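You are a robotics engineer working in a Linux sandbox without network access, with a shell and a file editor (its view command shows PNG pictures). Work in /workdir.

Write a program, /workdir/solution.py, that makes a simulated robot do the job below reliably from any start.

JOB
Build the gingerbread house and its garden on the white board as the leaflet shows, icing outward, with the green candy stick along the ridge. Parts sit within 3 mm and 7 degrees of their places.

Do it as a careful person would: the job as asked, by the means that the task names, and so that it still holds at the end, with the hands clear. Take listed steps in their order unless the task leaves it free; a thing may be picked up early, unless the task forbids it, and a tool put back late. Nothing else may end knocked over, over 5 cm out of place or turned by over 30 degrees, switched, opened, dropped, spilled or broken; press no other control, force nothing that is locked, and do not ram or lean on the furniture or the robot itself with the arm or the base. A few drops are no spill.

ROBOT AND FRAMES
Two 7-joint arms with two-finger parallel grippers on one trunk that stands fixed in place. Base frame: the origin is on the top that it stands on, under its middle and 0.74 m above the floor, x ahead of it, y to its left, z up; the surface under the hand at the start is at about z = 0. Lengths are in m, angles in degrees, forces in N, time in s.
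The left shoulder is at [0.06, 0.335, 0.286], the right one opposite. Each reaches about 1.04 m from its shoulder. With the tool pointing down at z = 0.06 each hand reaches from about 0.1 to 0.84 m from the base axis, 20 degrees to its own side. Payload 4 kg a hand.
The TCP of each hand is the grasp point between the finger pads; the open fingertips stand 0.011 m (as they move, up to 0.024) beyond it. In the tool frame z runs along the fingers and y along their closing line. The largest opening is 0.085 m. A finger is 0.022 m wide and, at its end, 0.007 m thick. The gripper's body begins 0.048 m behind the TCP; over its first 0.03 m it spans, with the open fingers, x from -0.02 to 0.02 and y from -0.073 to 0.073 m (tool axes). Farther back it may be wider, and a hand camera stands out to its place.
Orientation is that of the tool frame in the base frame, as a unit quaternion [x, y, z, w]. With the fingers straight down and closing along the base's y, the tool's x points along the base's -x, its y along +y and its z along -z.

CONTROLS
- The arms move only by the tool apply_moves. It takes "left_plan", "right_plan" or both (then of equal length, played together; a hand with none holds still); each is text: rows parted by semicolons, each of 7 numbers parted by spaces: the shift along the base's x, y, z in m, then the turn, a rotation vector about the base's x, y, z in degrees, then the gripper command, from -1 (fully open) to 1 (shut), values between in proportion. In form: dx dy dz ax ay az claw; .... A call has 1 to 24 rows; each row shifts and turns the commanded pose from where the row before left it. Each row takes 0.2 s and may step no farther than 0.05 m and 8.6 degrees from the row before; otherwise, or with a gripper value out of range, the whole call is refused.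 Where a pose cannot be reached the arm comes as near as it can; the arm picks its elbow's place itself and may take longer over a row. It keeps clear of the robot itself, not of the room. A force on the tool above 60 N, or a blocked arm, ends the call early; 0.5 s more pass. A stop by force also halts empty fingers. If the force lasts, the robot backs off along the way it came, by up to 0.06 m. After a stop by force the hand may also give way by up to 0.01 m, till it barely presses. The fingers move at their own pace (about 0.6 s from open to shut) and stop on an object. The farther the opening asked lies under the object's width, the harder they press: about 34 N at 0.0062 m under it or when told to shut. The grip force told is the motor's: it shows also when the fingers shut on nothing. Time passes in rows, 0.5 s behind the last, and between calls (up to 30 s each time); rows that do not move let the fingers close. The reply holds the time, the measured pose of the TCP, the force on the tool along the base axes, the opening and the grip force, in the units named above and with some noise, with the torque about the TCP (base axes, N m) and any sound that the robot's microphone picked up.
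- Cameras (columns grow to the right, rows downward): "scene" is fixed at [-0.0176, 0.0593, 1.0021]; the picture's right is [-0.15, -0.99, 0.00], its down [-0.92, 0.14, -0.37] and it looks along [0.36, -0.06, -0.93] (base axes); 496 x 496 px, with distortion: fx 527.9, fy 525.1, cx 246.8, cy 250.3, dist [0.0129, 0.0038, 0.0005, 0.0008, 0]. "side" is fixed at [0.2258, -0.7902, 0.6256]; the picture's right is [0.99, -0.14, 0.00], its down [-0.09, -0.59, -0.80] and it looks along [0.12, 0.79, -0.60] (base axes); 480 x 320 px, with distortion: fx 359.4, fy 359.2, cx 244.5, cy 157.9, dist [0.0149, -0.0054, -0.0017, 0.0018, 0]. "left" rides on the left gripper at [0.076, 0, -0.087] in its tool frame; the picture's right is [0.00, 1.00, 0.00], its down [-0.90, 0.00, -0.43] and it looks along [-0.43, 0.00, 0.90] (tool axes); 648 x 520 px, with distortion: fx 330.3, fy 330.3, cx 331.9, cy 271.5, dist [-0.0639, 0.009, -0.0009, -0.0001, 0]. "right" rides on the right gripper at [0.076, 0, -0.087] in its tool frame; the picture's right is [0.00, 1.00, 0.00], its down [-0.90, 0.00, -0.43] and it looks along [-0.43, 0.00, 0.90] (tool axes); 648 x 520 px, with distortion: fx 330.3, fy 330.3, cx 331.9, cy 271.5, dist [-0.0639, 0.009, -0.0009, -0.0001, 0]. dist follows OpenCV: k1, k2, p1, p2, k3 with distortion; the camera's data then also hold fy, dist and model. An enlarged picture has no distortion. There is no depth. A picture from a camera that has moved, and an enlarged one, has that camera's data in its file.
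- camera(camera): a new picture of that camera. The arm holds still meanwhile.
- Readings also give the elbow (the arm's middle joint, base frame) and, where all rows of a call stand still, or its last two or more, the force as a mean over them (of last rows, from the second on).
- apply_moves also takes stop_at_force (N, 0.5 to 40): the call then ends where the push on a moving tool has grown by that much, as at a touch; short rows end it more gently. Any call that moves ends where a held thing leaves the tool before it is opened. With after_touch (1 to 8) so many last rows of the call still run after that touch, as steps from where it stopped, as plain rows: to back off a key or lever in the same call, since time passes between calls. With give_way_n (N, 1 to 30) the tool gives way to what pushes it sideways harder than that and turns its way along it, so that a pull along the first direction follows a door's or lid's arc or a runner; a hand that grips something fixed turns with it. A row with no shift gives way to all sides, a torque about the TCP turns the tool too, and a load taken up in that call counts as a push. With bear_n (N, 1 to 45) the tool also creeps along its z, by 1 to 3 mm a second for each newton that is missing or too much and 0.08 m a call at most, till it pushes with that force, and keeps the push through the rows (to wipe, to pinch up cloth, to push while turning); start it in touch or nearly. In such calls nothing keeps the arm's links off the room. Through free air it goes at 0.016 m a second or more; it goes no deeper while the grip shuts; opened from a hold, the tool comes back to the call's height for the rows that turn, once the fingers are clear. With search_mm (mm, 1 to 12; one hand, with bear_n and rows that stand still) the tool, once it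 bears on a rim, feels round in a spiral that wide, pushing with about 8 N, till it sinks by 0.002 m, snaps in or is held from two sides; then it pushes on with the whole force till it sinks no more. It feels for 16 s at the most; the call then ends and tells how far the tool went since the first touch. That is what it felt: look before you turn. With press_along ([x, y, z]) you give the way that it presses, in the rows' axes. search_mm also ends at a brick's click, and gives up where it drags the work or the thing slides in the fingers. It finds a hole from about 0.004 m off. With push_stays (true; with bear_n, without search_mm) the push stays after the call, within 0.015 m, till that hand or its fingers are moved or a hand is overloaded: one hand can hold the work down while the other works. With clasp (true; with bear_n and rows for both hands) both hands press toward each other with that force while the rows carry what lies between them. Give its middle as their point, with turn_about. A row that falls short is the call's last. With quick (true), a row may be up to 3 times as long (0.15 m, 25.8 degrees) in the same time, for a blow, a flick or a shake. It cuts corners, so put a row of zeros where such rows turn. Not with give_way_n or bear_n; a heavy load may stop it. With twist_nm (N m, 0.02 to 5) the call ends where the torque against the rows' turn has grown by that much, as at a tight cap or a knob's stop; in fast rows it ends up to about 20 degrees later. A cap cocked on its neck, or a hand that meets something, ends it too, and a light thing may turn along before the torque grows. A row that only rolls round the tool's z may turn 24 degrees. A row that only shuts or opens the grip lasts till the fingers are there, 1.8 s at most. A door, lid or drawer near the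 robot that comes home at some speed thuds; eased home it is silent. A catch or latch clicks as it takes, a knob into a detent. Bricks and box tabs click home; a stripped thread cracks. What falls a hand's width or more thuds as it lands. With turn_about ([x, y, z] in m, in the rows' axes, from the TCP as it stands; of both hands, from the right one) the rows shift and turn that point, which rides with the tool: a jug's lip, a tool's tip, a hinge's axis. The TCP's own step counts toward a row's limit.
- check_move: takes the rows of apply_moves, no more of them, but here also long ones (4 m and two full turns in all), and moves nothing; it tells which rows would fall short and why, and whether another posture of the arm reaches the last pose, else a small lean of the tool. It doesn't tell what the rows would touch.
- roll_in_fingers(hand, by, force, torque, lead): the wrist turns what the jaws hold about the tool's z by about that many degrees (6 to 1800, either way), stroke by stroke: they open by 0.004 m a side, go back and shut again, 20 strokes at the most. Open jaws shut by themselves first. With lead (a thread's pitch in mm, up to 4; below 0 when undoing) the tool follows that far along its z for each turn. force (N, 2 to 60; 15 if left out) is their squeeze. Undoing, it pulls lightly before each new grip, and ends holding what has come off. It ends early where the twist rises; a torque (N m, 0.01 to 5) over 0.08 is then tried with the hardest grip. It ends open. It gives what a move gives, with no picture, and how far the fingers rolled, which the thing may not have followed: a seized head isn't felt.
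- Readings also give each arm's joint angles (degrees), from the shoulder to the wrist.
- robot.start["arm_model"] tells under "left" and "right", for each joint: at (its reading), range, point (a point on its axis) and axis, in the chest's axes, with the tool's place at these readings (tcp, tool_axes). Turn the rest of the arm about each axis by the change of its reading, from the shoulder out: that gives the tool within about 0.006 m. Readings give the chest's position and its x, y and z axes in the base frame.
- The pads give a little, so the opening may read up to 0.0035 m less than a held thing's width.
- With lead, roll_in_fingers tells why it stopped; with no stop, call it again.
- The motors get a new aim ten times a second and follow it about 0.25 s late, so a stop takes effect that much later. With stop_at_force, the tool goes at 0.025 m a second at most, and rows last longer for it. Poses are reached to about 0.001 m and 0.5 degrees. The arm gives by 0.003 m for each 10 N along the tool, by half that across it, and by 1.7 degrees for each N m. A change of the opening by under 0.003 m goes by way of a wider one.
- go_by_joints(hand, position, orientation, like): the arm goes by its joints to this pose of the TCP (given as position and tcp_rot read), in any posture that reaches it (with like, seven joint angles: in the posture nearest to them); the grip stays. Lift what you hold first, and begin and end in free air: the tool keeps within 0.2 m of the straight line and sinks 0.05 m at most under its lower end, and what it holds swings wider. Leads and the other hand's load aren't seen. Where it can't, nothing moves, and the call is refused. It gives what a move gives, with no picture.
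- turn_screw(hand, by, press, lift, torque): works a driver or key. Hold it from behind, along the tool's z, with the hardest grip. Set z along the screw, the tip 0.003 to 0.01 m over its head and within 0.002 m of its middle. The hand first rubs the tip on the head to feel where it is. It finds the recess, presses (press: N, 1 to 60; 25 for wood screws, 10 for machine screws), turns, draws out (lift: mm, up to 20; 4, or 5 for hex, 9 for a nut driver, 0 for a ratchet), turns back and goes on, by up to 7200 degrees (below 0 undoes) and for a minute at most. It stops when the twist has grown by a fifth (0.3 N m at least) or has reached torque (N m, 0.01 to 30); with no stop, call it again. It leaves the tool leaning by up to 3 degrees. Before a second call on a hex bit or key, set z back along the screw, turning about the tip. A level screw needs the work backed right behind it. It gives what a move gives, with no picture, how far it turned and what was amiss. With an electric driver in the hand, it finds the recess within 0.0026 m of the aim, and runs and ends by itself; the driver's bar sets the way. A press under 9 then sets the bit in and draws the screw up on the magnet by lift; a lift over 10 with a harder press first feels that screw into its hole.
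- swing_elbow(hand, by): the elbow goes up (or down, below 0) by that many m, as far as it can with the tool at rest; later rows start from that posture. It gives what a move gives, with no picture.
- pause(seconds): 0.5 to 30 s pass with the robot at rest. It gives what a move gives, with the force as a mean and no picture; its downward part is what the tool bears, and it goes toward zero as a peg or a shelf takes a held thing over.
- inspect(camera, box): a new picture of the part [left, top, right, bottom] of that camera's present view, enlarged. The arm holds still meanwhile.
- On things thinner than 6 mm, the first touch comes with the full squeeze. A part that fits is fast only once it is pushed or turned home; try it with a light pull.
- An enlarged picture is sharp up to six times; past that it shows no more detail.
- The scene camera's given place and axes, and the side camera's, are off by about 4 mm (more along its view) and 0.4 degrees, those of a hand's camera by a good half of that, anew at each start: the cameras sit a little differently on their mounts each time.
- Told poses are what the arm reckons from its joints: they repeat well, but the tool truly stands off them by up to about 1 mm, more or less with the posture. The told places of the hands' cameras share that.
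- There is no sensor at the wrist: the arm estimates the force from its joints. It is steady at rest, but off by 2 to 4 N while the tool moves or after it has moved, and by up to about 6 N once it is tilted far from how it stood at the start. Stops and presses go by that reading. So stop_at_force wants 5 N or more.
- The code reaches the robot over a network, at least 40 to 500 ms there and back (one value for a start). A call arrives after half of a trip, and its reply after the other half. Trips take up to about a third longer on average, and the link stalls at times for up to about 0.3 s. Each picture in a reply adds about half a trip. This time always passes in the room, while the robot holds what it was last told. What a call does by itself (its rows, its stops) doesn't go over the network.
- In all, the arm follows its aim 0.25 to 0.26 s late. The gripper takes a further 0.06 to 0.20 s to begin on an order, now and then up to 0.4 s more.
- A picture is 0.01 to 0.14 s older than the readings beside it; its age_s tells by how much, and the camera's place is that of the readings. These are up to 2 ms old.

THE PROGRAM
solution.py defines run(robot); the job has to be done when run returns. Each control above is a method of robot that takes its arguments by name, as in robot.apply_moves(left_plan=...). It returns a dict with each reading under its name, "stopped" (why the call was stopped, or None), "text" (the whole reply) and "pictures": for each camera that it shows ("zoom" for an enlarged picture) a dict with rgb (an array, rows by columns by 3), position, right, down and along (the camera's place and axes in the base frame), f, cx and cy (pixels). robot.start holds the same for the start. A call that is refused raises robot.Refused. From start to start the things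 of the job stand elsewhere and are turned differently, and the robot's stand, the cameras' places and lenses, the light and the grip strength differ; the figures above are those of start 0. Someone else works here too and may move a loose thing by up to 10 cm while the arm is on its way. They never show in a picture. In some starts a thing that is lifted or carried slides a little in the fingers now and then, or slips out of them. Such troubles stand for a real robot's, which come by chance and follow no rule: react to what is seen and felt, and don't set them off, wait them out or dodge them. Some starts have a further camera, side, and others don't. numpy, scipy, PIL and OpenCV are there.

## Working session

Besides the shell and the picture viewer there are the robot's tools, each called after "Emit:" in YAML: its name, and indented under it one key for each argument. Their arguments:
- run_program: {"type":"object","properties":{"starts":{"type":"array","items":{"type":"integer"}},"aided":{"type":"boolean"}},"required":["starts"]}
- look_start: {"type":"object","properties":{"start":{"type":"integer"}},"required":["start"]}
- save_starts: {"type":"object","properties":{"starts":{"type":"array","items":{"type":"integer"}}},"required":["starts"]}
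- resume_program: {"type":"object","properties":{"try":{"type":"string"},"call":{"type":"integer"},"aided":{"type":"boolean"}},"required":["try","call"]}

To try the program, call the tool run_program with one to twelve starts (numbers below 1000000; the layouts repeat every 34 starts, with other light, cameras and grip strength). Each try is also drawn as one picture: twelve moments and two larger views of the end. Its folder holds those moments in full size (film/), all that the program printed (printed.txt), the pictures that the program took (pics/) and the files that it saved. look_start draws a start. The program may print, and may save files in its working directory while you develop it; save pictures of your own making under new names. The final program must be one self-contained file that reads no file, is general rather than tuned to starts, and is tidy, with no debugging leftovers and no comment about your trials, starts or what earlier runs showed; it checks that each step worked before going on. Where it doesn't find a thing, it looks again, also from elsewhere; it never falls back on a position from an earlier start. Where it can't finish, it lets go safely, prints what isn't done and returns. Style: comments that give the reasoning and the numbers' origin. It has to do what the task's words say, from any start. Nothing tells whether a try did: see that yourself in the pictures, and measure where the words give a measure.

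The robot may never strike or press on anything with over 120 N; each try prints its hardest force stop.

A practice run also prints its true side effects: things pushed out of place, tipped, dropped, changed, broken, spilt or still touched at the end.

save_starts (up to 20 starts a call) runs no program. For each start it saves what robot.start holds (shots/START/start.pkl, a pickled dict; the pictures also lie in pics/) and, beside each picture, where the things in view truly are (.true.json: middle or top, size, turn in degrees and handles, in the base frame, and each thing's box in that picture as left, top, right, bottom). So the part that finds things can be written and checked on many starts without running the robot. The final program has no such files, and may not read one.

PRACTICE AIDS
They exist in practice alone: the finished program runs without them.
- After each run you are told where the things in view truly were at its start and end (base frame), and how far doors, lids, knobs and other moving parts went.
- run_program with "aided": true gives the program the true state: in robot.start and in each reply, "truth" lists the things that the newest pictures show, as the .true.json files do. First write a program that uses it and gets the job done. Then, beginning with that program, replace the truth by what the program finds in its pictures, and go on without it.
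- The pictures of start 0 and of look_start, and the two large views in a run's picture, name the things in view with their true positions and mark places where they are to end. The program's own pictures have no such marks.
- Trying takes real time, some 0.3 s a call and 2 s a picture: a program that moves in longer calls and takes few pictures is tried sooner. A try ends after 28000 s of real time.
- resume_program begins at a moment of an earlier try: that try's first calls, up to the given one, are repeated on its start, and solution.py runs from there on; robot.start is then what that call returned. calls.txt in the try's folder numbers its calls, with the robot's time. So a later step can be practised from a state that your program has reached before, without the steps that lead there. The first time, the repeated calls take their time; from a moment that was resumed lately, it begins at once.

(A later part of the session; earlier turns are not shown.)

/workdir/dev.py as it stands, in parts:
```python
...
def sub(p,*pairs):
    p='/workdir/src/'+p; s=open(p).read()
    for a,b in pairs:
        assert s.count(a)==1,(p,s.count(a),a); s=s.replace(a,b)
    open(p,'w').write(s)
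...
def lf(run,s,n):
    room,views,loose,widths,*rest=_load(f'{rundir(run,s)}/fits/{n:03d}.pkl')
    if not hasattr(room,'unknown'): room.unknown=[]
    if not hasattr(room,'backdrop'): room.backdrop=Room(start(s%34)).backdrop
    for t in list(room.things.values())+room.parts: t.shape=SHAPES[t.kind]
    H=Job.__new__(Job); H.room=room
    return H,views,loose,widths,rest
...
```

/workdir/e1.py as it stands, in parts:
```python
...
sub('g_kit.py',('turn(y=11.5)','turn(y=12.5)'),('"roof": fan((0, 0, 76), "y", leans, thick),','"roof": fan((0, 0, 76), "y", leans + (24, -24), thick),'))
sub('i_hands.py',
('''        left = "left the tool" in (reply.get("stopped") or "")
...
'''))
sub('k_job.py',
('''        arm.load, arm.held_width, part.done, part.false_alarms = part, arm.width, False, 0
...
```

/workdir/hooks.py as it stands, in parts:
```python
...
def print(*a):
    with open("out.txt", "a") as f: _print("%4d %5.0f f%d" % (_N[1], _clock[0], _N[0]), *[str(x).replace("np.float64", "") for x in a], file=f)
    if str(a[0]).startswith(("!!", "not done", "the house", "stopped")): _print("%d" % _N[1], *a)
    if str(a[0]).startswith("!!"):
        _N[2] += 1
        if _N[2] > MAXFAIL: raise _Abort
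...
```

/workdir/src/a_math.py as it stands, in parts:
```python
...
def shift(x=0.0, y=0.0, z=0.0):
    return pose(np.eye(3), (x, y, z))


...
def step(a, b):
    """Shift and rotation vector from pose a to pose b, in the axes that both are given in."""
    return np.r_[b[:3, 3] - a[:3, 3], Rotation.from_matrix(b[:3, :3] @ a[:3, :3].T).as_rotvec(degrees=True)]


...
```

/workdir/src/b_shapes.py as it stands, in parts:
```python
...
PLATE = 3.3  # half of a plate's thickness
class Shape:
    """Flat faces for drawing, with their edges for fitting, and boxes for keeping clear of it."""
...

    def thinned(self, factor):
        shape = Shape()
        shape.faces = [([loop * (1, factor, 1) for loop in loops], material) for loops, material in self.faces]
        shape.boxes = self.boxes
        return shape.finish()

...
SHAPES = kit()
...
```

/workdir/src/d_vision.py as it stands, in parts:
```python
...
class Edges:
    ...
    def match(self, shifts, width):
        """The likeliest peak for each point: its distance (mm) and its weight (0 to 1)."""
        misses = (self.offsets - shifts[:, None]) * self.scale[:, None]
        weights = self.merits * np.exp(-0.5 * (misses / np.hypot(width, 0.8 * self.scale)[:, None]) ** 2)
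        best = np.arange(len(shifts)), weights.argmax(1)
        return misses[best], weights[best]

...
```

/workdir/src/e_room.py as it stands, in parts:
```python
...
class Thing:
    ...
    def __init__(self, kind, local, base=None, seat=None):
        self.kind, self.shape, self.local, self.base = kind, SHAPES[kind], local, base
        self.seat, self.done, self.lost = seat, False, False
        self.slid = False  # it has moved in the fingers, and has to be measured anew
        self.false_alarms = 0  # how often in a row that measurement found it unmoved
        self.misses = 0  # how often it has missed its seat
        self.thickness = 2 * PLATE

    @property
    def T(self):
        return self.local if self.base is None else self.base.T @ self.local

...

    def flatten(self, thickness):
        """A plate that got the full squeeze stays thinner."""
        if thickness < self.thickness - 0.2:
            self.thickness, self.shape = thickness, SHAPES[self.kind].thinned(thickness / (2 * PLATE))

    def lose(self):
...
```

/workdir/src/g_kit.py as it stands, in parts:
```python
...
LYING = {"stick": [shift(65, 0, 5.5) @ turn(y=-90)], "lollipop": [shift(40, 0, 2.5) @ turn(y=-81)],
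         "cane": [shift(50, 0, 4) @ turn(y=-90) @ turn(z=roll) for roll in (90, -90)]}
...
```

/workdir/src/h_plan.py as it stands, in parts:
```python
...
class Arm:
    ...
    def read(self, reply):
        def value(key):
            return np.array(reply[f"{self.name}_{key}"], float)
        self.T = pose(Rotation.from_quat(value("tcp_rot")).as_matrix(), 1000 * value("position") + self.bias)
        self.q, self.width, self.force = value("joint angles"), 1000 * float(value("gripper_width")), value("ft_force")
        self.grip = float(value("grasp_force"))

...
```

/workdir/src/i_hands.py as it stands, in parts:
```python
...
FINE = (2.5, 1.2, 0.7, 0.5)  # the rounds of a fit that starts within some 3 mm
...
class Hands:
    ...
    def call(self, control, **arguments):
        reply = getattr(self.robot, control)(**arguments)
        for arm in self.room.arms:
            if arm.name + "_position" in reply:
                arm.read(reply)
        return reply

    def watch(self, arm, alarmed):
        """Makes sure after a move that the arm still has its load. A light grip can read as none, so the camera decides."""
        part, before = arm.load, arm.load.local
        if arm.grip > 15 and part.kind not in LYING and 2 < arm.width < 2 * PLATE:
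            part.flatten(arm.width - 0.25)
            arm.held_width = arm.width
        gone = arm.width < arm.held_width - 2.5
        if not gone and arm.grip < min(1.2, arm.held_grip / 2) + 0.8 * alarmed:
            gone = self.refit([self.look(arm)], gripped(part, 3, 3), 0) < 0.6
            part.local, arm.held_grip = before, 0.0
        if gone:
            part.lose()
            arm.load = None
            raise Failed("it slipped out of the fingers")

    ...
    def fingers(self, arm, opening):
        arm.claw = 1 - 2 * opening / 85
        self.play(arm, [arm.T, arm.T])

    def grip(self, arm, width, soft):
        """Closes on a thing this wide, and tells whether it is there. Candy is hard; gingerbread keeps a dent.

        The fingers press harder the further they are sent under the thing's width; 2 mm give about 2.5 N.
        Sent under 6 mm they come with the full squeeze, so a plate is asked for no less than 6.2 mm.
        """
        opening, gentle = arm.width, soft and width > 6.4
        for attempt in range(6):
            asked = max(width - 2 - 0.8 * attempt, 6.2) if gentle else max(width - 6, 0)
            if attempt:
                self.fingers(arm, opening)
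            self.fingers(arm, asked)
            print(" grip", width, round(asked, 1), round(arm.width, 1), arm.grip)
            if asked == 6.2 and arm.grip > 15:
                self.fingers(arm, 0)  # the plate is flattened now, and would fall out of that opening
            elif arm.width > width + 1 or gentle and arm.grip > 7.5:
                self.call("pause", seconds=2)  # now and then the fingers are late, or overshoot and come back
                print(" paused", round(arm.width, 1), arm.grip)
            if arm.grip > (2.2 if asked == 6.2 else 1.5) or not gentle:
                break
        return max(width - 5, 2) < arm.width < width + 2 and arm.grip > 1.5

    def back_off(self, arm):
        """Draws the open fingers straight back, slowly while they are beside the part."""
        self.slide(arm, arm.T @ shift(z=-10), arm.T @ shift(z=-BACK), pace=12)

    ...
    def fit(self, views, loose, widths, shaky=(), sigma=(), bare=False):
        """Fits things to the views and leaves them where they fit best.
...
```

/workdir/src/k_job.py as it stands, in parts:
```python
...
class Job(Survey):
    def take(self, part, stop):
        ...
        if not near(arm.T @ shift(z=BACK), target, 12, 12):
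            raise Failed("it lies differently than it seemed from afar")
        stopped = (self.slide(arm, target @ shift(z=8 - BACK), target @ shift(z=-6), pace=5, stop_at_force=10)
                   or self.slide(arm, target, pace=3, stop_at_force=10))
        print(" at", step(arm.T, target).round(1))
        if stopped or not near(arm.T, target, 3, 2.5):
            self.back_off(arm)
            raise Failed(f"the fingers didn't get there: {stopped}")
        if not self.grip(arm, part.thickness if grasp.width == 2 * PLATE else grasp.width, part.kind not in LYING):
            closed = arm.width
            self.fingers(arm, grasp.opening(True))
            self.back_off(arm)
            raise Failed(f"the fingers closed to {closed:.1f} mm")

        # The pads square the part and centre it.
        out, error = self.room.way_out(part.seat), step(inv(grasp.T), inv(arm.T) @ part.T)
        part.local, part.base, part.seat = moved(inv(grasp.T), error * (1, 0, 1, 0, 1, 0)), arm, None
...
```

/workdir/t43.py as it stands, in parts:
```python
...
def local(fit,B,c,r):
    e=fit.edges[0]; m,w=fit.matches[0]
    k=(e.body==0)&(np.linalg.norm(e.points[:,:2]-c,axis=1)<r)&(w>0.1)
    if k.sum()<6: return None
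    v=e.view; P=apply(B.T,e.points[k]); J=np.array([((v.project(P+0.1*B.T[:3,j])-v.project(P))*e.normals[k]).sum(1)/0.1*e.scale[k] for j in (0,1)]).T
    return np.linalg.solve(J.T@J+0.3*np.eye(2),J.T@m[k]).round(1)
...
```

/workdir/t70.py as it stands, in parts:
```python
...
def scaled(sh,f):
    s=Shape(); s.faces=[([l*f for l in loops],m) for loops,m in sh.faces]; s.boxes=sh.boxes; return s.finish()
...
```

```bash
cd /workdir; cat t70.py; cat mock.py
```

```text
from dev import *
def scaled(sh,f):
    s=Shape(); s.faces=[([l*f for l in loops],m) for loops,m in sh.faces]; s.boxes=sh.boxes; return s.finish()
for s,n in ((109,146),(112,106),(116,112),(113,118),(107,58),(111,51),(112,51),(113,65),(128,59),(110,51),(104,51),(122,75)):
    H,views,loose,w,rest=lf(32,s,n); part=loose[0][0]; before=part.local; W=56 if part.kind=='fence' else 32
    out=[]
    for sx in (1,0.985,0.97,0.94):
        part.shape=scaled(SHAPES[part.kind],(sx,1,1)); part.local=before
        f=H.fit(views,[(part,part.local@shift(z=18),(0.2,0.6,3,3,0.5,1))],FINE)
        out.append('%.2f %s'%(f.of[part][0],f.x[1:4].round(1)))
    part.local=before; part.shape=SHAPES[part.kind]
    f=H.fit(views,[(part,part.local@shift(z=18),(0.2,0.02,3,3,0.5,1))],FINE)
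    print(s,part.kind,'w/W %.3f'%(views[0].width/W),' | '.join(out),' || yfix %.2f'%f.of[part][0],f.x[1:4].round(1))
"""kinematic stand-in for the robot: python mock.py start [event ...]; events: slide:N drop:N move:N (N = number of the grip)"""
import os,sys,types,shutil,time
import dev as D
from dev import np,cv2,Rotation,shift,turn,inv,apply,pose,vec,flat,unit
def surface(shape):
    pts=[np.linspace(a,b,int(np.linalg.norm(a-b))+2) for a,b in shape.edges]
    if len(shape.faces)<70 or shape is D.SHAPES['roof']:
        loops=shape.faces[0][0]; g=D.grid(np.arange(-70,70,2.),np.arange(-10,110,2.))
        ins=np.array([cv2.pointPolygonTest(loops[0][:,[0,2]].astype(np.float32),tuple(p),False)>0 for p in g])
        pts+=[np.insert(g[ins],1,y,1) for y in (-3.3,3.3)]
    return np.vstack(pts)
SURF={k:surface(s) for k,s in D.SHAPES.items() if k not in D.REST_HEIGHT}
class Mock:
    class Refused(Exception): pass
    def __init__(s,n,events):
        s.start=D.start(n); s.w=D.true_room(n); s.events=events; s.clock=0; s.grips=0; s.rng=np.random.default_rng(n+int(os.environ.get('SEED',0))); s.timer=None
        for a in s.w.arms: a.read(s.start); a.grip=0
        s.arms={a.name:a for a in s.w.arms}; s.warned=set()
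    def reply(s,stopped=None):
        r={'clock':s.clock,'stopped':stopped,'text':'','pictures':{}}
        for h,a in s.arms.items():
            r.update({h+'_position':a.T[:3,3]/1000,h+'_tcp_rot':Rotation.from_matrix(a.T[:3,:3]).as_quat(),h+'_joint angles':a.q,h+'_gripper_width':a.width/1000,h+'_ft_force':[0,0,0],h+'_grasp_force':a.grip})
        return r
    def claw(s,a,c):
        w=85*(1-c)/2
        if a.load:
            if w>a.width:
                p=a.load; a.load=None; a.grip=0; a.width=w
                if p.base is a:
                    p.put(p.T)
                    for b in s.w.things.values():
                        if b.kind!='leaflet' and (np.abs(apply(inv(b.T)@p.T,p.shape.middle)[:2])<b.shape.corners.max(0)[:2]).all(): p.put(p.T,b)
                    for seat in D.SEATS.values():
                        if seat.kind==p.kind=='stick' and p.base is s.w.things['board'] and p.T[2,3]>100: p.local=shift(z=-4.5)@p.local
                        elif seat.kind==p.kind and p.base is s.w.things['board'] and D.near(p.local,seat.releases[-1]@seat.poses[0],3,3): p.local=seat.poses[0]
            return
        if w<a.width-.01:
            tip=D.finger_tip(w)
            for p in s.w.parts:
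                x=apply(inv(a.T)@p.T,SURF[p.kind]); x=x[(abs(x[:,0])<11)&(x[:,2]<tip)&(x[:,2]>tip-37)&(abs(x[:,1])<a.width/2+.5)]
                if len(x) and np.ptp(x[:,1])>w:
                    a.load=p; a.width=np.ptp(x[:,1]); a.grip=7; p.put(a.T@shift(y=-(x[:,1].max()+x[:,1].min())/2)@inv(a.T)@p.T,a); s.grips+=1; s.timer=14; return
        a.width=w
    def event(s,a):
        p=a.load
        for e in s.events:
            k,n=e.split(':')[:2]
            if int(n)!=s.grips: continue
            if k=='slide': p.put(shift(z=-7)@p.T,a)
            if k=='move':
                b=s.w.things[(e.split(':')+['board'])[2].replace('_',' ')]; b.local=shift(-50,20)@b.local@turn(z=12)
            if k=='drop':
                a.load=None; a.grip=0; a.width=85*(1-a.c)/2; c=apply(p.T,p.shape.middle); fixed=D.Solids(s.w.furniture(p)[1:]); own=D.Solids(p.boxes(np.eye(4)))
                for j in range(999):
                    T=flat(*(c[:2]+s.rng.normal(0,30+j,2)),s.rng.uniform(0,360))@(D.LYING[p.kind][s.rng.integers(len(D.LYING[p.kind]))] if p.kind in D.LYING else shift(z=3.3)@turn(x=s.rng.choice([90,-90]))@shift(*-p.shape.middle))
                    if own.gaps(T@own.T,fixed)[0]>8 and T[0,3]>130 and T[0,3]<520: break
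                p.put(T); print('mock: dropped',p.kind,T[:3,3].round(),T[2,:3].round(1)); return 'lost'
    def apply_moves(s,**k):
        plans={h:np.array([r.split() for r in k[h+'_plan'].split(';')],float) for h in s.arms if h+'_plan' in k}
        for h,rows in plans.items():
            if len(rows)>24 or np.linalg.norm(rows[:,:3],axis=1).max()>.05 or np.linalg.norm(rows[:,3:6],axis=1).max()>8.6: raise s.Refused('row')
            a=s.arms[h]; qs=[]
            for r in rows:
                a.T=D.moved(a.T,r[:6]*(1000,1000,1000,1,1,1)); q,ok=a.chain.refine(a.q[None],a.T[None],5); a.q=q[0]; a.c=r[6]; s.claw(a,r[6]); s.clock+=.2; qs.append(a.q)
                if a.load and s.timer is not None and r[:3].any():
                    s.timer-=1
                    if s.timer==0 and s.event(a): return s.reply('the held thing left')
            g=a.gaps(np.array(qs),D.Solids(s.w.furniture(*[p for p in s.w.parts if p is a.load or np.linalg.norm(apply(p.T,p.shape.middle)-a.T[:3,3])<p.shape.radius+25])),a.width).min()
            if g<-1.5: print('mock: collision',h,round(g,1),'at',round(s.clock))
        s.clock+=.7; return s.reply()
    def check_move(s,**k): return {'text':''}
    def picture(s,name,box=None):
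        p=dict(s.start['pictures'][name]); p['dist']=None; size=vec(*p['rgb'].shape[1::-1])
        if name in s.arms:
            T=s.arms[name].T@D.HAND_CAMERA; p.update(position=T[:3,3]/1000,right=T[:3,0],down=T[:3,1],along=T[:3,2])
        if box:
            z=size[0]/(box[2]-box[0]); p.update(f=p['f']*z,cx=(p['cx']-box[0])*z,cy=(p['cy']-box[1])*z)
        q=dict(p,rgb=np.zeros((int(2*size[1]),int(2*size[0]),3),np.uint8),f=2*p['f'],cx=2*p['cx']+.5,cy=2*p['cy']+.5); v=D.View(q,name); E=inv(v.T)
        bodies=[(t.shape,t.T) for t in s.w.known()]+[(s.w.backdrop,np.eye(4))]
        for a in s.w.arms: bodies+=[(D.finger_pads(a.width),a.T),(D.finger_bodies(a.width-.01),a.T)]
        for t in s.w.parts:
            if t.kind not in D.LYING:
                ice=D.Shape()
                for y in (-3.5,3.5)[:2 if 'tree' in t.kind or t.kind=='fence' else 1]:
                    for z in (12,22): ice.block((-10,y-.3,z+t.shape.middle[2]-17),(10,y+.3,z+t.shape.middle[2]-14),'white')
                bodies.append((ice.finish(),t.T))
        near,which,mat=D.render(v,[(sh,E@T) for sh,T in bodies])
        im=np.array([c[0] for c in D.COLOURS.values()],np.float32)[mat]
        gy,gx=np.gradient(near); n=np.dstack([gx*v.f,gy*v.f,near+1e-9]); im*=np.where(which<0,1,.85+.15*unit(n)@unit(vec(.5,.6,.6)))[...,None]
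        for j,(sh,T) in enumerate(bodies):
            for m in sh.marks:
                k=np.zeros(which.shape,np.uint8); cv2.fillPoly(k,[np.round(np.clip(v.project(apply(T,m)),-9e3,9e3)*16).astype(np.int32)],1,shift=4); im[(k>0)&(which==j)]*=.4
        p['rgb']=np.clip(cv2.GaussianBlur(cv2.resize(im,None,fx=.5,fy=.5,interpolation=cv2.INTER_AREA),(0,0),.6)+s.rng.normal(0,1.5,p['rgb'].shape),0,255).astype(np.uint8); return p
    def camera(s,camera): return {'pictures':{camera:s.picture(camera)},'text':''}
    def inspect(s,camera,box): return {'pictures':{'zoom':s.picture(camera,box)},'text':''}
if __name__=='__main__':
    n=int(sys.argv[1]); d=f'/workdir/runs/999_start{n}'; shutil.rmtree(d,ignore_errors=True); os.makedirs(d); os.chdir(d)
    R=Mock(n,sys.argv[2:]); M=types.ModuleType('solution'); exec(compile(open('/workdir/solution.py').read(),'solution.py','exec'),M.__dict__)
    if 'ONLY' in os.environ:
        keep=os.environ['ONLY'].split(','); M.STEPS[:]=[g for g in M.STEPS if any(k in s.name for s in g for k in keep)]
    M.run(R); B=R.w.things['board']; bad=[]
    for g in M.STEPS:
        for seat in g:
            e=min((D.apart(B.T@T@shift(*p.shape.middle),p.T@shift(*p.shape.middle))[0] for p in R.w.parts if p.kind==seat.kind for T in seat.poses))
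            if e>2.5: bad.append((seat.name,round(e,1)))
    print('mock',n,'clock',round(R.clock),'bad',bad)
```

```bash
cd /workdir; python lg.py 32 113 'time|clock|stopped|sound|left_pos|left_grip' 432-436 | cut -c1-260; python lg.py 30 113 'clock|stopped|sound|right_pos|right_grip' 293-297 | cut -c1-260; grep -h "held\|slide\|measured" runs/032_start113/out.txt runs/030_start113/out.txt| grep -v "False" | cut -c1-120; cat lg.py
```

```text
432 apply_moves clock: 717.5 | l position: [0.2729, -0.4013, 0.0829] | l gripper_width: 0.03
433 apply_moves clock: 719.7 | l position: [0.2727, -0.4011, 0.1226] | l gripper_width: 0.03
434 check_move every row is in reach
435 apply_moves clock: 723.2 | l position: [0.2649, -0.3353, 0.1457] | l gripper_width: 0.024 | stopped in row 15 (left hand): the held thing left the tool; the commanded pose is now the measured one
436 check_move every row is in reach
293 apply_moves clock: 490.4 | r position: [0.3796, -0.4306, 0.1011] | r gripper_width: 0.0108
294 apply_moves clock: 492.6 | r position: [0.3797, -0.4309, 0.1411] | r gripper_width: 0.0108
295 check_move every row is in reach
296 apply_moves clock: 496.8 | r position: [0.3475, -0.2535, 0.1655] | r gripper_width: 0.0056 | stopped in row 18 (right hand): the held thing left the tool; the commanded pose is now the measured one
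297 check_move every row is in reach
 162   289 f65  slide 1.0 215 [ 0.1  0.7 -0.8  0.5  0.1  0.2]
 167   295 f66  slide 1.0 203 [ 0.   0.6 -0.7  0.2  0.2  0.4]
 169   296 f67  slide 0.99 194 [0.  0.9 1.2 1.5 0.2 0. ]
 331   566 f118  slide 1.0 174 [-0.1 -1.6 -5.8 -1.1  0.2 -0.1]
 338   572 f119  slide 1.0 150 [-0.1 -0.4  0.3  1.2  0.2  0.2]
 341   575 f121  slide 0.99 167 [-0.1 -0.   7.9  5.5  0.3  0.1]
 343   577 f122  slide 0.99 151 [-0.1 -0.3 -0.3  1.8  0.3 -0.1]
 348   582 f123  slide 0.99 147 [-0.  -0.1  1.7  1.9  0.1 -0.1]
 350   584 f125  slide 0.99 149 [-0.1  0.7 10.6  6.   0.1  0.3]
 352   586 f126  slide 0.99 159 [-0.1 -0.7 -0.5  1.2  0.3 -0.3]
 363   616 f129  slide 0.96 205 [ 0.1 -0.7 -0.6  1.3  0.  -0.3]
 368   622 f130  slide 0.99 157 [ 0.1 -1.  -0.5  0.4  0.  -0.3]
 370   623 f131  slide 0.99 156 [-0.  -0.2 -0.5  1.9  0.1  0.1]
 385   646 f139  slide 0.98 186 [-0.1 -1.5 -7.8 -0.7  0.1 -0.3]
 390   651 f140  slide 1.0 136 [ 0.2 -0.5 -1.   2.5 -0.2  0.3]
 393   653 f141  slide 0.98 118 [-0.1 -1.1  4.5 -0.  -0.1 -0.6]
 164   284 f55  held 1.0 30 0.9 7.1 True
 168   290 f59  measured [ 1.2 -0.4  6.1  1.6 -0.2  0.4]
import sys,re,glob
def calls(run,s):
    t=open(f'/workdir/runs/{run:03d}_start{s}/log.txt').read()
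    out={}
    for m in re.finditer(r'^(\d+) (\w+) (\{.*?)\n -> (.*?)(?=^\d+ \w+ \{|\Z)',t,re.S|re.M):
        out[int(m[1])]=(m[2],m[3],m[4])
    return out
if __name__=='__main__':
    c=calls(int(sys.argv[1]),int(sys.argv[2])); pat=sys.argv[3]
    for a in sys.argv[4:]:
        lo,_,hi=a.partition('-')
        for n in range(int(lo),int(hi or lo)+1):
            k,args,text=c[n]
            print(n,k,' | '.join(l.replace('left_','l ').replace('right_','r ') for l in text.splitlines() if re.search(pat,l) or not re.match(r'(left|right|chest|clock)',l)))
```

```bash
cd /workdir; for r in 032_start104 032_start122 030_start114 029_start101 029_start105 029_start107 023_start104; do echo == $r; grep "slipped" -B4 runs/$r/out.txt | cut -c1-130 | head -5; done; echo; grep -c "measured" runs/032*/out.txt; grep -h "measured" runs/032*/out.txt runs/030*/out.txt | cut -c1-100
```

```text
== 032_start104
 230   479 f126   refit small rack 1.0 1087 [0.1 0.  0.  0.  0.  0. ]
 230   479 f131  slide 0.76 248 [ 0.   0.7 -0.1  0.8  0.1 -0.2]
 230   479 f131 !! door: it has slid in the fingers
 233   484 f132   refit door 0.03 197 [ 0.3  0.1  0.4 -0.1 -1.   0.1]
 233   484 f132 !! door: it slipped out of the fingers
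== 032_start122
 196   388 f95  slide 0.95 119 [ 0.2 -0.8  0.6 -0.5 -0.   0.2]
 198   390 f95  in -1.8 [-0.6  0.5  1.8 -0.1 -0.2 -0.1]
 198   390 f96  slide 0.96 99 [-0.  -1.1  9.9 -2.3  0.3  0.4]
 200   392 f97   refit door 0.29 104 [ 2.1 -1.8 -1.7  5.3  1.1  2.2]
 200   392 f97 !! door: it slipped out of the fingers
== 030_start114
 200   375 f63   line [ 0.2  0.   0.5 -0.4  0.   0.4]
 201   376 f63  in 7.2 [-0.3  0.2 -7.2  0.1  0.  -0.3]
 202   378 f63 !! door: it didn't go in
 205   384 f64   refit door 0.08 111 [-1.6  0.1 -2.7 -0.2  0.8  0.1]
 205   384 f64 !! door: it slipped out of the fingers
== 029_start101
 129   258 f42   refit board 0.99 1087 [ 3.2 -0.9  0.5 -0.  -0.  -0.1]
 129   258 f43   refit door 0.91 43 [ 0.6 -0.8 -0.2  1.5  1.9 -0.7]
 129   258 f43  held 0.91 0.5 2.6 False
 132   262 f43   line [-0.   0.4 -0.5 -0.  -0.   0.3]
 133   264 f43 !! door: it slipped out of the fingers
== 029_start105
 135   272 f50   refit small rack 0.99 532 [ 1.1  1.8 -2.2  0.2  0.   0. ]
 135   272 f51   refit door 0.69 94 [-0.1  0.4  0.  -1.  -0.  -0. ]
 137   277 f51  at [ 0.2  0.4 -0.5  0.1  0.2  0.4]
 138   278 f51  grip 32 30.4 13.1
 139   279 f51 !! door: it slipped out of the fingers
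== 029_start107
 155   349 f54   refit large rack 1.0 1044 [ 0.7 -0.4  0.8  0.  -0.1  0. ]
 155   349 f55   refit door 0.58 94 [ 0.1 -0.4  0.   2.1  0.   0.1]
 157   355 f55  at [ 1.2  0.8  0.  -0.5  0.   0. ]
 158   356 f55  grip 32 30.7 5.8
 161   361 f55 !! door: it slipped out of the fingers
== 023_start104
  87   220 f15 over board 0.14 0.05 [139.  37.]
  87   220 f15 over large rack 0.76 0.74 [5. 0.]
  87   220 f15 over small rack 0.88 0.91 [11.  0.]
  87   220 f15 over leaflet 0.06 0.04 [105.  24.]
  89   231 f15 !! left wall: it slipped out of the fingers

runs/032_start104/out.txt:5
runs/032_start107/out.txt:0
runs/032_start109/out.txt:2
runs/032_start110/out.txt:0
runs/032_start111/out.txt:1
runs/032_start112/out.txt:1
runs/032_start113/out.txt:0
runs/032_start114/out.txt:1
runs/032_start116/out.txt:0
runs/032_start122/out.txt:1
runs/032_start126/out.txt:4
runs/032_start128/out.txt:3
 158   340 f59  measured [ 0.1 -0.1 -0.2 -6.2  0.9  1.8]
 167   359 f70  measured [ 0.7  1.7 -0.8  4.9 -1.6 -5. ]
 176   380 f81  measured [ 0.   0.2 -0.1 -0.   0.2 -0.3]
 217   448 f114  measured [ 0.2  0.1  0.1 -6.2  0.2  1.4]
 226   468 f124  measured [ 0.6 -0.4  2.3  1.  -0.9  3.9]
 184   350 f81  measured [ 0.8  0.4 -1.5 -0.   1.2  0.1]
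 509   909 f199  measured [ 0.6  0.4 -2.2  0.  -0.1  0.1]
 473   879 f164  measured [ 1.4 -0.3 -0.1 -0.7  0.1  1.6]
 369   641 f143  measured [ 1.6  0.7 -2.6 -2.  -1.   0.2]
 425   758 f161  measured [ 1.6  0.1 -2.  -0.  -0.  -0.1]
 187   366 f88  measured [-1.9 -0.6 -0.2  1.7  5.   1.6]
  90   218 f59  measured [-0.9  0.5  1.7 -1.2 -0.3  0. ]
 262   566 f124  measured [-1.9  1.5  1.7 -2.2 -0.1  0. ]
 569  1227 f239  measured [-1.7 -0.1  2.5  0.   0.9 -0.1]
 621  1354 f259  measured [ 0.9  0.  -1.6 -0.  -0.8 -0. ]
 407   763 f147  measured [-0.1  0.4  1.2  3.3 -1.4 -0. ]
 438   826 f155  measured [ 0.7 -0.1 -2.3  0.  -0.7  0.1]
 445   836 f162  measured [-0.2  0.1  0.2  0.  -0.5  0.1]
 373   680 f125  measured [ 1.1 -1.3 -2.5  5.   1.3  0.5]
 387   720 f131  measured [ 1.8  4.8  0.5  0.2  5.7 -8.3]
 421   843 f125  measured [-0.1 -1.7 -1.7  0.4 -1.4 -4.8]
 221   329 f114  measured [  8.1  -2.   -8.2   2.5 -11.3  14.6]
  93   187 f33  measured [ 1.9 -0.9 -1.3  1.3  0.7  0.1]
 167   331 f53  measured [ 0.4 -0.3  0.4 -0.3  0.4  2.7]
 443   848 f140  measured [ 0.9  0.7  0.2 -0.6 -0.6 -1. ]
 139   253 f47  measured [-0.3 -0.4 -1.  -2.5 -0.1  2.1]
 147   268 f53  measured [ 0.2  0.8  0.6  1.6  0.5 -4.5]
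 155   282 f59  measured [ 0.2 -0.2 -0.2  2.3  0.5  2. ]
 162   294 f65  measured [-0.2 -0.   0.   0.2 -0.2  0.4]
 298   505 f115  measured [-1.   0.3  0.8 -1.8 -0.1 -1.8]
 408   738 f153   search stopped in row 2 (right hand): the held thing left the tool; the commanded 
 168   290 f59  measured [ 1.2 -0.4  6.1  1.6 -0.2  0.4]
 170   332 f54  measured [ 3.3  0.5 -3.4  2.7 -4.3 -1.5]
 317   564 f100  measured [-1.6 -0.   2.2  1.   0.7  0.8]
 324   577 f106  measured [ 0.1  0.1 -0.1 -0.1  0.1  0. ]
 447   806 f148  measured [  0.8   0.7  -2.8 -10.3   4.1   2.1]
 456   828 f150   search stopped in row 2 (left hand): it sank and bears again, or is held from two 
 161   300 f54  measured [-0.1  0.  -0.6  1.7 -0.6 -2.1]
 190   345 f67  measured [ 1.   0.3 -1.5 -0.7 -1.6 -3.6]
 199   363 f73  measured [-0.7 -0.7  0.4 -0.8  1.4  6.2]
 208   380 f79  measured [-0.1  0.   0.1  0.3  0.   0.1]
```

```bash
cd /workdir; export OMP_NUM_THREADS=1; cat > e2.py <<'EOF'
from dev import *
sub('b_shapes.py',('''    def thinned(self, factor):
        shape = Shape()
        shape.faces = [([loop * (1, factor, 1) for loop in loops], material) for loops, material in self.faces]
''','''    def scaled(self, factors):
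        shape = Shape()
        shape.faces = [([loop * factors for loop in loops], material) for loops, material in self.faces]
'''))
sub('e_room.py',('''        self.thickness = 2 * PLATE
''','''        self.scale = np.ones(3)
'''),('''    def flatten(self, thickness):
        """A plate that got the full squeeze stays thinner."""
        if thickness < self.thickness - 0.2:
            self.thickness, self.shape = thickness, SHAPES[self.kind].thinned(thickness / (2 * PLATE))
''','''    def squash(self, axis, factor):
        """Gingerbread gives in a grip, and stays narrower after a hard one."""
        if factor < self.scale[axis] - 0.01:
            self.scale[axis] = factor
            self.shape = SHAPES[self.kind].scaled(self.scale)
'''))
sub('i_hands.py',('''            part.flatten(arm.width - 0.25)
''','''            part.squash(1, (arm.width - 0.25) / (2 * PLATE))
'''))
s=open('src/i_hands.py').read()
a,b=s.index('    def grip(self'),s.index('    def back_off')
s=s[:a]+'''    def grip(self, arm, part, grasp):
        """Closes on the part, and tells whether it is there.

        The fingers press harder the further they are sent under its width: 1.6 mm give about 2 N, and 6 mm about
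        15 N. Gingerbread gets the least that holds it. Now and then the fingers meet it with the full squeeze all the
        same, and dent it down to the opening that was asked; so they go no deeper, and no more often, than needed.
        Sent under 6 mm they always come that way, so a plate is asked for no less than 6.2 mm.
        """
        opening, axis = arm.width, np.abs(grasp.T[:3, 1]).argmax()
        width = grasp.width * part.scale[axis]
        gentle = part.kind not in LYING and width > 6.4
        asked = max(min(grasp.width - 1.6, width - 1), 6.2) if gentle else max(width - 6, 0)
        for attempt in range(6 if asked == 6.2 else 4):
            if attempt:
                self.fingers(arm, opening)
                asked = max(min(asked - 0.3, arm_width - 1), 6.2)
            self.fingers(arm, asked)
            print(" grip", round(width, 1), round(asked, 1), round(arm.width, 1), arm.grip)
            if asked == 6.2 and arm.grip > 15:
                self.fingers(arm, 0)  # the plate is flattened now, and would fall out of that opening
            elif arm.width > width + 1 or gentle and arm.grip > 7.5:
                self.call("pause", seconds=2)  # now and then the fingers are late, or overshoot and come back
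                print(" paused", round(arm.width, 1), arm.grip)
            arm_width = arm.width
            if arm.grip > (2.2 if asked == 6.2 else 1.1) or not gentle:
                break
        if not (max(width - 5, 2) < arm.width < width + 2 and arm.grip > 1.1):
            return False
        if gentle and asked > 6.2:
            part.squash(axis, arm.width / grasp.width)
        return True

'''+s[b:]
s=s.replace('''            if attempt:
                self.fingers(arm, opening)
                asked = max(min(asked - 0.3, arm_width - 1), 6.2)
''','''            if attempt:
                asked = max(min(asked - 0.3, arm.width - 1), 6.2)
                self.fingers(arm, opening)
''').replace('''            arm_width = arm.width
''','')
open('src/i_hands.py','w').write(s)
sub('k_job.py',('''        if not self.grip(arm, part.thickness if grasp.width == 2 * PLATE else grasp.width, part.kind not in LYING):''','''        if not self.grip(arm, part, grasp):'''))
EOF
python e2.py; cat > t71.py <<'EOF'
from dev import *
import re
for d in sorted(glob.glob('runs/032_start*')):
    s=int(d.split('start')[1]); lines=open(d+'/out.txt').read().splitlines()
    for l in lines:
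        m=re.match(r'\s*(\d+)\s+\d+ f(\d+)\s+slide (\S+) (\d+) (\[.*\])',l)
        if not m or s in (104,): continue
        n=int(m[2])
        # first fit of this view
        H,views,loose,w,rest=lf(32,s,n); k=n
        while True:
            H2,v2,l2,_,_=lf(32,s,k-1)
            if len(v2)==1 and np.array_equal(v2[0].rgb,views[0].rgb) and l2[0][0].kind==loose[0][0].kind: H,views,loose,k=H2,v2,l2,k-1
            else: break
        part=loose[0][0]; before=part.local; W=56 if part.kind=='fence' else 32
        part.shape=SHAPES[part.kind].scaled((views[0].width/W,1,1)); out=[]
        for slide in (0,5,-5,10,-10):
            part.local=before@shift(z=slide)
            f=H.fit(views,[(part,part.local@shift(z=18),(0.2,0.02,3,3,0.5,1))],FINE)
            e=step(np.eye(4),inv(before@shift(z=10))@part.local@shift(z=10))
            out.append('%.2f/%3d %5.1f'%(*f.of[part],e[2]))
        print(s,m[1],part.kind[:4],m[3],m[5].replace(' ','')[:0],'|'.join(out),flush=True)
EOF
time python t71.py
```

```text
107 148 door 1.0  1.00/230  -0.5|1.00/230  -0.5|1.00/230  -0.5|0.58/176  16.4|0.49/203 -11.5
107 153 door 0.99  0.99/222   0.6|0.73/233   4.4|0.68/195  -8.0|0.56/230  11.2|0.68/195  -8.1
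107 155 door 1.0  0.99/220   0.6|0.99/218   0.6|0.74/151  -7.9|0.70/226   8.9|0.68/146  -8.2
109 212 door 1.0  1.00/206  -0.4|1.00/206  -0.4|1.00/206  -0.4|0.48/154  12.6|0.46/201 -12.1
109 219 door 0.99  0.98/216   0.1|0.98/216   0.1|0.97/216   0.1|0.54/226  10.1|0.57/183  -9.4
109 221 door 0.99  0.99/198   1.1|0.99/198   1.1|0.67/130  -7.5|0.73/230   9.6|0.66/131  -7.8
109 363 fenc 1.0  1.00/194  -0.2|1.00/194  -0.2|1.00/194  -0.2|1.00/195  -0.2|1.00/194  -0.3
109 370 fenc 1.0  0.98/144   2.2|0.98/145   2.2|0.98/145   2.2|0.98/145   2.2|0.62/ 87 -16.8
109 372 fenc 0.98  0.55/117   5.6|0.94/153  10.9|0.40/ 88  -8.2|0.95/153  10.9|0.42/ 92  -8.5
109 374 fenc 1.0  1.00/210   0.7|1.00/210   0.7|1.00/212   0.7|1.00/210   0.7|0.35/211 -12.1
109 381 fenc 0.99  0.99/120   4.0|0.99/120   4.0|0.35/ 81  -8.4|0.99/120   4.1|0.56/ 62 -12.7
109 383 fenc 1.0  0.99/184   0.0|0.99/184   0.0|0.99/184   0.0|1.00/185   0.0|0.49/166  -5.7
109 393 fenc 1.0  1.00/172   0.1|1.00/172   0.1|1.00/172   0.1|0.36/155   8.0|0.47/171  -9.6
109 400 fenc 1.0  1.00/149   0.2|0.99/154   0.2|1.00/151   0.2|0.38/163   8.2|0.42/136 -12.8
109 402 fenc 0.98  0.99/158   1.6|0.99/158   1.6|0.99/158   1.6|0.36/142   6.6|0.45/126 -11.5
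110 137 door 0.92  0.98/253   0.6|0.98/253   0.6|0.99/253   0.6|0.71/248  10.5|0.75/228  -4.1
110 144 door 0.93  0.97/256   0.4|0.97/256   0.4|0.98/256   0.3|0.66/246  10.5|0.72/216 -11.9
110 146 door 0.96  0.99/252   0.5|1.00/250   0.5|0.99/252   0.4|0.66/257  10.6|0.75/229  -4.4
110 153 door 0.99  0.96/262   0.1|0.96/260   0.1|0.96/260   0.0|0.67/260  10.7|0.76/207  -4.9
110 155 door 0.98  0.78/212   3.0|0.96/240   7.8|0.69/217  -2.4|0.96/240   7.9|0.58/169 -11.7
111 147 door 1.0  1.00/220   0.1|1.00/220   0.1|1.00/220   0.1|0.75/218  10.5|0.61/208 -10.9
111 152 door 0.99  0.99/219   0.2|0.75/264   4.6|0.82/200  -3.0|0.79/224   8.5|0.83/200  -3.1
111 154 door 1.0  0.99/219   0.1|0.65/257   4.0|0.99/219   0.1|0.72/221   8.8|0.85/201  -3.1
111 156 door 1.0  1.00/222   0.0|1.00/220   0.0|1.00/220   0.0|0.67/221  11.5|0.68/206 -10.7
111 163 door 1.0  0.99/221   0.6|0.99/221   0.7|0.83/193  -2.6|0.87/229   8.5|0.65/196  -9.9
111 165 door 0.99  0.98/217   0.6|0.98/217   0.6|0.82/195  -2.5|0.81/228   8.7|0.83/196  -2.6
111 167 door 1.0  0.99/224   0.5|0.99/224   0.5|0.71/202  -2.6|0.75/224  10.2|0.66/196 -10.3
111 174 door 0.99  0.99/265   3.7|0.99/265   3.8|0.60/214  -7.4|0.76/229  12.8|0.66/200  -8.3
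111 188 door 0.99  0.99/316   0.3|0.99/316   0.3|0.67/276  -2.1|0.78/283   7.9|0.50/319 -10.2
111 193 door 1.0  1.00/292   0.4|1.00/292   0.4|0.63/286  -5.9|0.71/282   8.0|0.69/260  -8.9
111 195 door 1.0  1.00/288   0.4|0.99/288   0.4|0.68/233  -8.0|0.69/282   8.0|0.73/242  -2.2
111 214 door 1.0  1.00/209   0.2|1.00/209   0.2|1.00/209   0.2|0.83/221   8.7|0.63/194 -10.4
111 221 door 1.0  0.99/202   0.3|0.73/253   3.7|0.82/185  -2.8|0.74/223   9.0|0.82/185  -2.8
111 223 door 0.98  0.99/194   0.8|0.99/194   0.9|0.78/189  -2.0|0.74/231  10.6|0.71/175  -5.6
112 138 door 0.99  0.99/215   0.7|0.99/215   0.7|0.71/207  -2.3|0.70/215   9.1|0.51/204  -9.7
112 145 door 0.99  0.99/211   0.8|1.00/211   0.8|0.63/184  -8.2|0.74/217   9.4|0.78/190  -2.4
112 147 door 0.99  0.99/204   0.9|0.99/204   0.9|0.79/184  -2.1|0.72/231  12.0|0.70/168  -6.3
112 271 fenc 0.96  1.00/196  -0.4|1.00/196  -0.4|1.00/196  -0.5|1.00/196  -0.4|1.00/196  -0.5
112 276 fenc 0.98  0.97/142   0.1|0.97/138   0.1|0.97/140   0.1|0.97/138   0.2|0.96/142   0.0
112 278 fenc 0.96  0.98/117   0.1|0.98/119   0.2|0.98/121   0.1|0.98/119   0.2|0.98/121   0.1
113 162 door 1.0  1.00/233  -0.4|0.76/237   3.2|1.00/233  -0.4|0.69/223   8.1|0.57/217 -10.8
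113 167 door 1.0  1.00/226  -0.2|0.75/258   5.0|1.00/224  -0.2|0.74/235   8.4|0.78/203  -3.3
113 169 door 0.99  0.98/211   1.5|0.98/211   1.5|0.81/189  -1.4|0.67/242  11.3|0.62/172  -7.0
113 331 fenc 1.0  1.00/191  -4.2|0.94/185  -4.1|1.00/191  -4.2|0.40/147   8.2|1.00/191  -4.2
113 338 fenc 1.0  1.00/197   1.5|1.00/197   1.5|1.00/197   1.4|1.00/197   1.5|0.77/134  -4.2
113 341 fenc 0.99  0.84/141   4.7|0.99/206   9.8|0.53/ 99  -9.4|0.99/208   9.9|0.46/109 -10.0
113 343 fenc 0.99  1.00/171   0.7|1.00/170   0.7|1.00/172   0.7|0.88/174   2.2|0.36/212 -12.2
113 348 fenc 0.99  1.00/202   2.5|1.00/203   2.5|1.00/202   2.5|1.00/203   2.5|0.53/116 -14.1
113 350 fenc 0.99  0.48/129  -3.9|0.99/194  11.5|0.54/125  -4.4|0.99/194  11.5|0.51/122  -4.9
113 352 fenc 0.99  1.00/186   0.2|1.00/186   0.2|1.00/186   0.2|0.38/177  10.2|0.54/200 -12.8
113 363 fenc 0.96  0.95/233   0.2|0.95/234   0.2|0.95/233   0.2|0.35/239  10.3|0.27/227 -12.2
113 368 fenc 0.99  0.99/192   0.2|0.99/192   0.2|0.99/192   0.2|0.38/238   9.6|0.44/145 -12.3
113 370 fenc 0.99  0.99/183   0.1|0.99/183   0.1|0.99/183   0.1|0.51/250   4.2|0.47/137 -12.1
113 385 fenc 0.98  0.99/196  -6.1|0.99/196  -6.1|0.99/195  -6.1|0.27/191   9.7|0.99/195  -6.2
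113 390 fenc 1.0  1.00/165   0.6|1.00/166   0.6|1.00/165   0.6|1.00/165   0.7|0.46/118  -5.5
113 393 fenc 0.98  1.00/134   5.9|1.00/134   6.0|0.24/105  -3.0|1.00/135   6.0|0.66/ 88 -13.3
114 167 door 0.99  0.99/220   0.1|0.99/220   0.1|0.77/207  -2.9|0.68/230  13.1|0.64/210 -10.6
114 172 door 1.0  1.00/216   0.3|0.73/265   2.8|0.81/198  -2.8|0.82/217   8.7|0.72/187  -9.6
114 174 door 0.99  1.00/211   0.1|0.80/258   4.9|1.00/211   0.1|0.81/228   8.6|0.85/200  -3.0
114 176 door 1.0  0.99/216   0.1|0.99/214   0.1|0.99/214   0.1|0.85/223   8.3|0.73/206 -10.4
114 181 door 1.0  1.00/205   0.4|0.81/243   3.9|0.83/186  -2.7|0.70/223  11.1|0.67/187 -10.1
114 183 door 1.0  1.00/205   0.4|0.72/251   4.1|0.84/190  -2.8|0.71/223  11.7|0.70/185  -9.7
114 185 door 1.0  1.00/209   0.5|1.00/209   0.5|0.75/205  -2.6|0.80/218   8.5|0.66/195 -10.3
114 192 door 0.99  0.99/209   1.0|0.99/209   1.1|0.69/192  -8.6|0.87/221   9.4|0.69/186  -8.6
114 194 door 0.99  0.99/201   1.3|0.99/201   1.3|0.84/183  -1.7|0.79/239  11.7|0.73/176  -5.7
116 164 door 0.98  0.97/222   0.2|0.97/222   0.2|0.71/198  -2.7|0.78/212   9.1|0.57/214  -8.7
116 171 door 0.99  0.98/212   0.4|0.76/253   4.7|0.82/189  -2.8|0.82/212   8.9|0.70/192  -9.5
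116 173 door 0.99  0.99/197   0.7|0.99/197   0.7|0.83/188  -2.3|0.72/230  10.9|0.71/164  -6.5
116 304 fenc 1.0  1.00/195  -0.8|1.00/195  -0.8|1.00/195  -0.8|1.00/195  -0.8|1.00/195  -0.9
116 311 fenc 1.0  1.00/153   1.0|1.00/153   1.0|1.00/153   1.0|1.00/155   1.0|0.80/111  -4.5
116 313 fenc 0.96  0.61/ 94  -6.2|0.94/155  11.8|0.41/ 89  -7.5|0.94/155  11.9|0.43/ 93  -8.1
116 315 fenc 0.99  1.00/204   0.2|1.00/204   0.2|1.00/204   0.2|1.00/204   0.2|0.38/220 -11.1
116 320 fenc 1.0  1.00/122   2.6|1.00/120   2.6|0.80/ 96  -0.7|1.00/120   2.7|0.48/ 68 -15.1
116 322 fenc 1  0.55/ 59  -2.8|0.57/ 57  -2.3|0.45/ 37  -8.5|0.57/ 97  12.4|0.50/ 27 -14.8
122 169 door 1.0  0.99/149  -0.2|0.99/149  -0.2|0.99/149  -0.3|0.62/145   2.1|0.99/147  -0.3
122 176 door 0.84  0.84/122  -1.2|0.84/120  -1.1|0.84/122  -1.3|0.56/139   2.1|0.84/124  -1.3
122 191 door 0.97  0.78/145  -0.0|0.76/145   0.0|0.97/142  -2.0|0.52/153   3.6|0.97/138  -2.0
122 196 door 0.95  0.71/142   3.3|0.70/138   3.3|0.96/141   1.2|0.71/141   3.3|0.97/141   1.2
122 198 door 0.96  0.98/111  10.2|0.99/133  11.7|0.46/104  -1.0|0.99/135  11.7|0.46/ 87  -2.4
126 185 door 1.0  1.00/217  -0.4|1.00/215  -0.4|1.00/217  -0.4|0.77/209   7.6|0.49/210 -11.4
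126 190 door 0.98  0.98/204  -0.4|0.72/250   5.0|0.98/206  -0.4|0.77/217   8.3|0.78/188  -3.5
126 192 door 0.97  0.97/205   1.8|0.97/207   1.8|0.82/198  -1.4|0.72/244  10.7|0.65/175  -6.9
128 162 door 1.0  1.00/231  -0.2|1.00/231  -0.1|1.00/229  -0.2|0.53/177  13.1|0.50/208 -11.8
128 169 door 1.0  1.00/221   0.2|0.75/222   3.8|0.76/200  -2.1|0.55/223  10.8|0.67/199  -8.7
128 171 door 0.99  0.99/212   0.6|0.99/212   0.6|0.74/186  -1.7|0.77/222   8.6|0.62/161  -8.1
real	0m59.575s
user	0m58.953s
sys	0m0.240s
```

```bash
cd /workdir; for s in 111 112 126; do echo == $s; sed -n '/plan lollipop/,$p' runs/032_start$s/out.txt | grep -v "refit\|review\|fingers" | cut -c1-130 | head -28; done; cat t61.py
```

```text
== 111
 462   861 f159 plan lollipop 2.5 [('leave', 'left', 'lollipop')] 26 [-0.71  0.   -0.71] [-4.  0. 63.]
 467   872 f160  at [ 0.3 -0.2  0.5  0.1 -0.4 -0.1]
 468   873 f160  grip 26 20 24.3 8.8
 473   879 f164  measured [ 1.4 -0.3 -0.1 -0.7  0.1  1.6]
 473   879 f164 plan lollipop 0.4 [('leave', 'left', 'lollipop')] 24.299999999999997 [-0.71 -0.01 -0.71] [-3. -0. 62.]
 477   891 f167  held 0.88 67 1.6 1.8 False
 480   895 f167   line [0 0 0] [ 0.1  0.2 -0.5]
 482   898 f167  in 3.1 [ 0.5 -0.3 -3.2  0.2  0.2  0.2]
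 482   898 f168  held 0.85 67 1.6 2.4 False
 484   900 f169  held 0.91 67 1.6 0.4 False
 489   907 f169   line [2.2 0.  0. ] [ 0.4  0.7 -0.2]
 491   908 f169  in 16.7 [  0.8   2.6 -16.8   0.4  -0.2  -0.2]
 491   908 f170  held 0.91 65 1.5 0.3 False
 493   910 f171  held 0.91 67 1.5 2.9 False
 496   914 f171   line [-1.1  1.9  0. ] [-0.3 -0.3 -0.1]
 498   917 f171  in 2.6 [-2.3 -0.5 -2.6 -0.1 -0.1  0.2]
 498   917 f172  held 0.83 67 1.3 1.4 False
 501   920 f174  verify 1 [-0.   2.4 -0.1 -3.3 -0.1  0. ]
 501   920 f174  verify 1 [-0.   2.4 -0.1 -3.3 -0.1  0. ]
 510   940 f178 the house and its garden are built
 510   940 f178 real 1572 cpu 133
== 112
 354   614 f138 plan lollipop 2.6 [('leave', 'right', 'lollipop')] 26 [-0.71  0.   -0.71] [-4.  0. 63.]
 363   634 f139  at [ 0.5  0.5  0.5  0.1 -0.  -0.2]
 364   636 f139  grip 26 20 23.9 12.4
 369   641 f143  measured [ 1.6  0.7 -2.6 -2.  -1.   0.2]
 369   641 f143 plan lollipop 0.6 [('leave', 'right', 'lollipop')] 23.900000000000002 [-0.72 -0.03 -0.69] [-4. -0. 61.]
 373   652 f146  held 0.84 71 1.6 1.9 False
 378   658 f146   line [0 0 0] [ 0.2 -0.2  0.3]
 380   659 f146  in 14.9 [  0.5  -0.4 -14.8  -0.3   0.2  -0.3]
 380   659 f147  held 0.64 71 1.2 0.5 False
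 382   661 f148  held 0.71 71 1.3 1.6 False
 387   667 f148   line [2.2 0.  0. ] [-0.1  0.4  0. ]
 389   668 f148  in 15.0 [  1.7   1.5 -14.9  -0.4   0.1   0. ]
 389   668 f149  held 0.66 71 1.2 0.6 False
 391   670 f150  held 0.71 71 1.2 1.0 False
 396   675 f150   line [-1.1  1.9  0. ] [0.2 0.2 0.1]
 398   678 f150  in 1.1 [-1.9  0.7 -1.1 -0.1 -0.3  0.1]
 398   678 f151  held 0.75 73 1.6 2.9 False
 401   681 f153  verify 1 [ 0.2 -0.5 -0.1  0.7  0.4  0. ]
 401   681 f153  verify 1 [ 0.2 -0.5 -0.1  0.7  0.4  0. ]
 413   709 f157 the house and its garden are built
 413   709 f157 real 1221 cpu 71
== 126
 606  1318 f254 plan lollipop 2.0 [('leave', 'right', 'lollipop')] 5 [-0.87  0.   -0.5 ] [-2.  0. 37.]
 613  1336 f255  at [-0.4 -0.8  0.2  0.1 -0.1 -0.2]
 614  1337 f255  grip 5 0 4.5 23.8
 621  1354 f259  measured [ 0.9  0.  -1.6 -0.  -0.8 -0. ]
 621  1354 f259 plan lollipop 0.7 [('leave', 'right', 'lollipop')] 4.5 [-0.87 -0.   -0.49] [-3. -0. 35.]
 625  1367 f262  held 0.84 100 1.9 3.9 False
 630  1376 f262   line [0 0 0] [-0.2 -0.2  0. ]
 632  1378 f262  in 0.7 [-0.2 -0.4 -0.7 -0.2  0.1  0.1]
 632  1378 f263  held 0.68 97 1.5 2.1 False
 635  1383 f265  verify 1 [-1.3  1.1 -0.1 -1.4 -1.8  0. ]
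 635  1383 f265  verify 1 [-1.3  1.1 -0.1 -1.4 -1.8  0. ]
 644  1410 f269 the house and its garden are built
 644  1410 f269 real 2398 cpu 287
from dev import *
from t6 import desc,virtual
def gap(room,part,stop):
    fixed=Solids(room.furniture(part,room.things['board'])[1:]); g=stop.grasp
    outs=np.array([shift(*d)@stop.T@g.T for d in np.linspace(0,room.way_out(stop.seat),10)])
    S=Solids(gripper_boxes(g.width)); a=S.gaps(outs[:,None]@S.T,fixed).min()
    backs=np.array([stop.T@g.T@shift(z=-d) for d in np.linspace(0,60,10)])
    S=Solids(gripper_boxes(g.opening(False))); return min(a,S.gaps(backs[:,None]@S.T,fixed).min())
for s in map(int,sys.argv[1:]):
    room=true_room(s); board=room.things['board']; line=f'{s}:'; t=time.time()
    for step_ in STEPS:
        for seat,ps in room.order(step_):
            ps=[p for p in ps if not p.done]
            if not ps: line+=' none'; continue
            try:
                c,part,stops=room.choose(ps,seat); g=gap(room,part,stops[-1])
                extra=''
                if seat.name=='door': extra='B' if stops[-1].grasp.cost>2 else ''
                if c>5.5 or len(stops)>2 or g<5 and seat.kind in ('cane','fence','lollipop','wall') or extra: line+=f' [{seat.name[:9]} {c:.1f} '+','.join(desc(x) for x in stops[1::2])+f' g{g:.0f}{extra}]'
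                virtual(room,part,seat,stops)
            except Failed as e:
                line+=f' !!{seat.name}'; ps[0].local=seat.poses[0]; ps[0].base=board; ps[0].seat=seat; ps[0].done=True
    print(line,'%.0fs'%(time.time()-t),flush=True)
```

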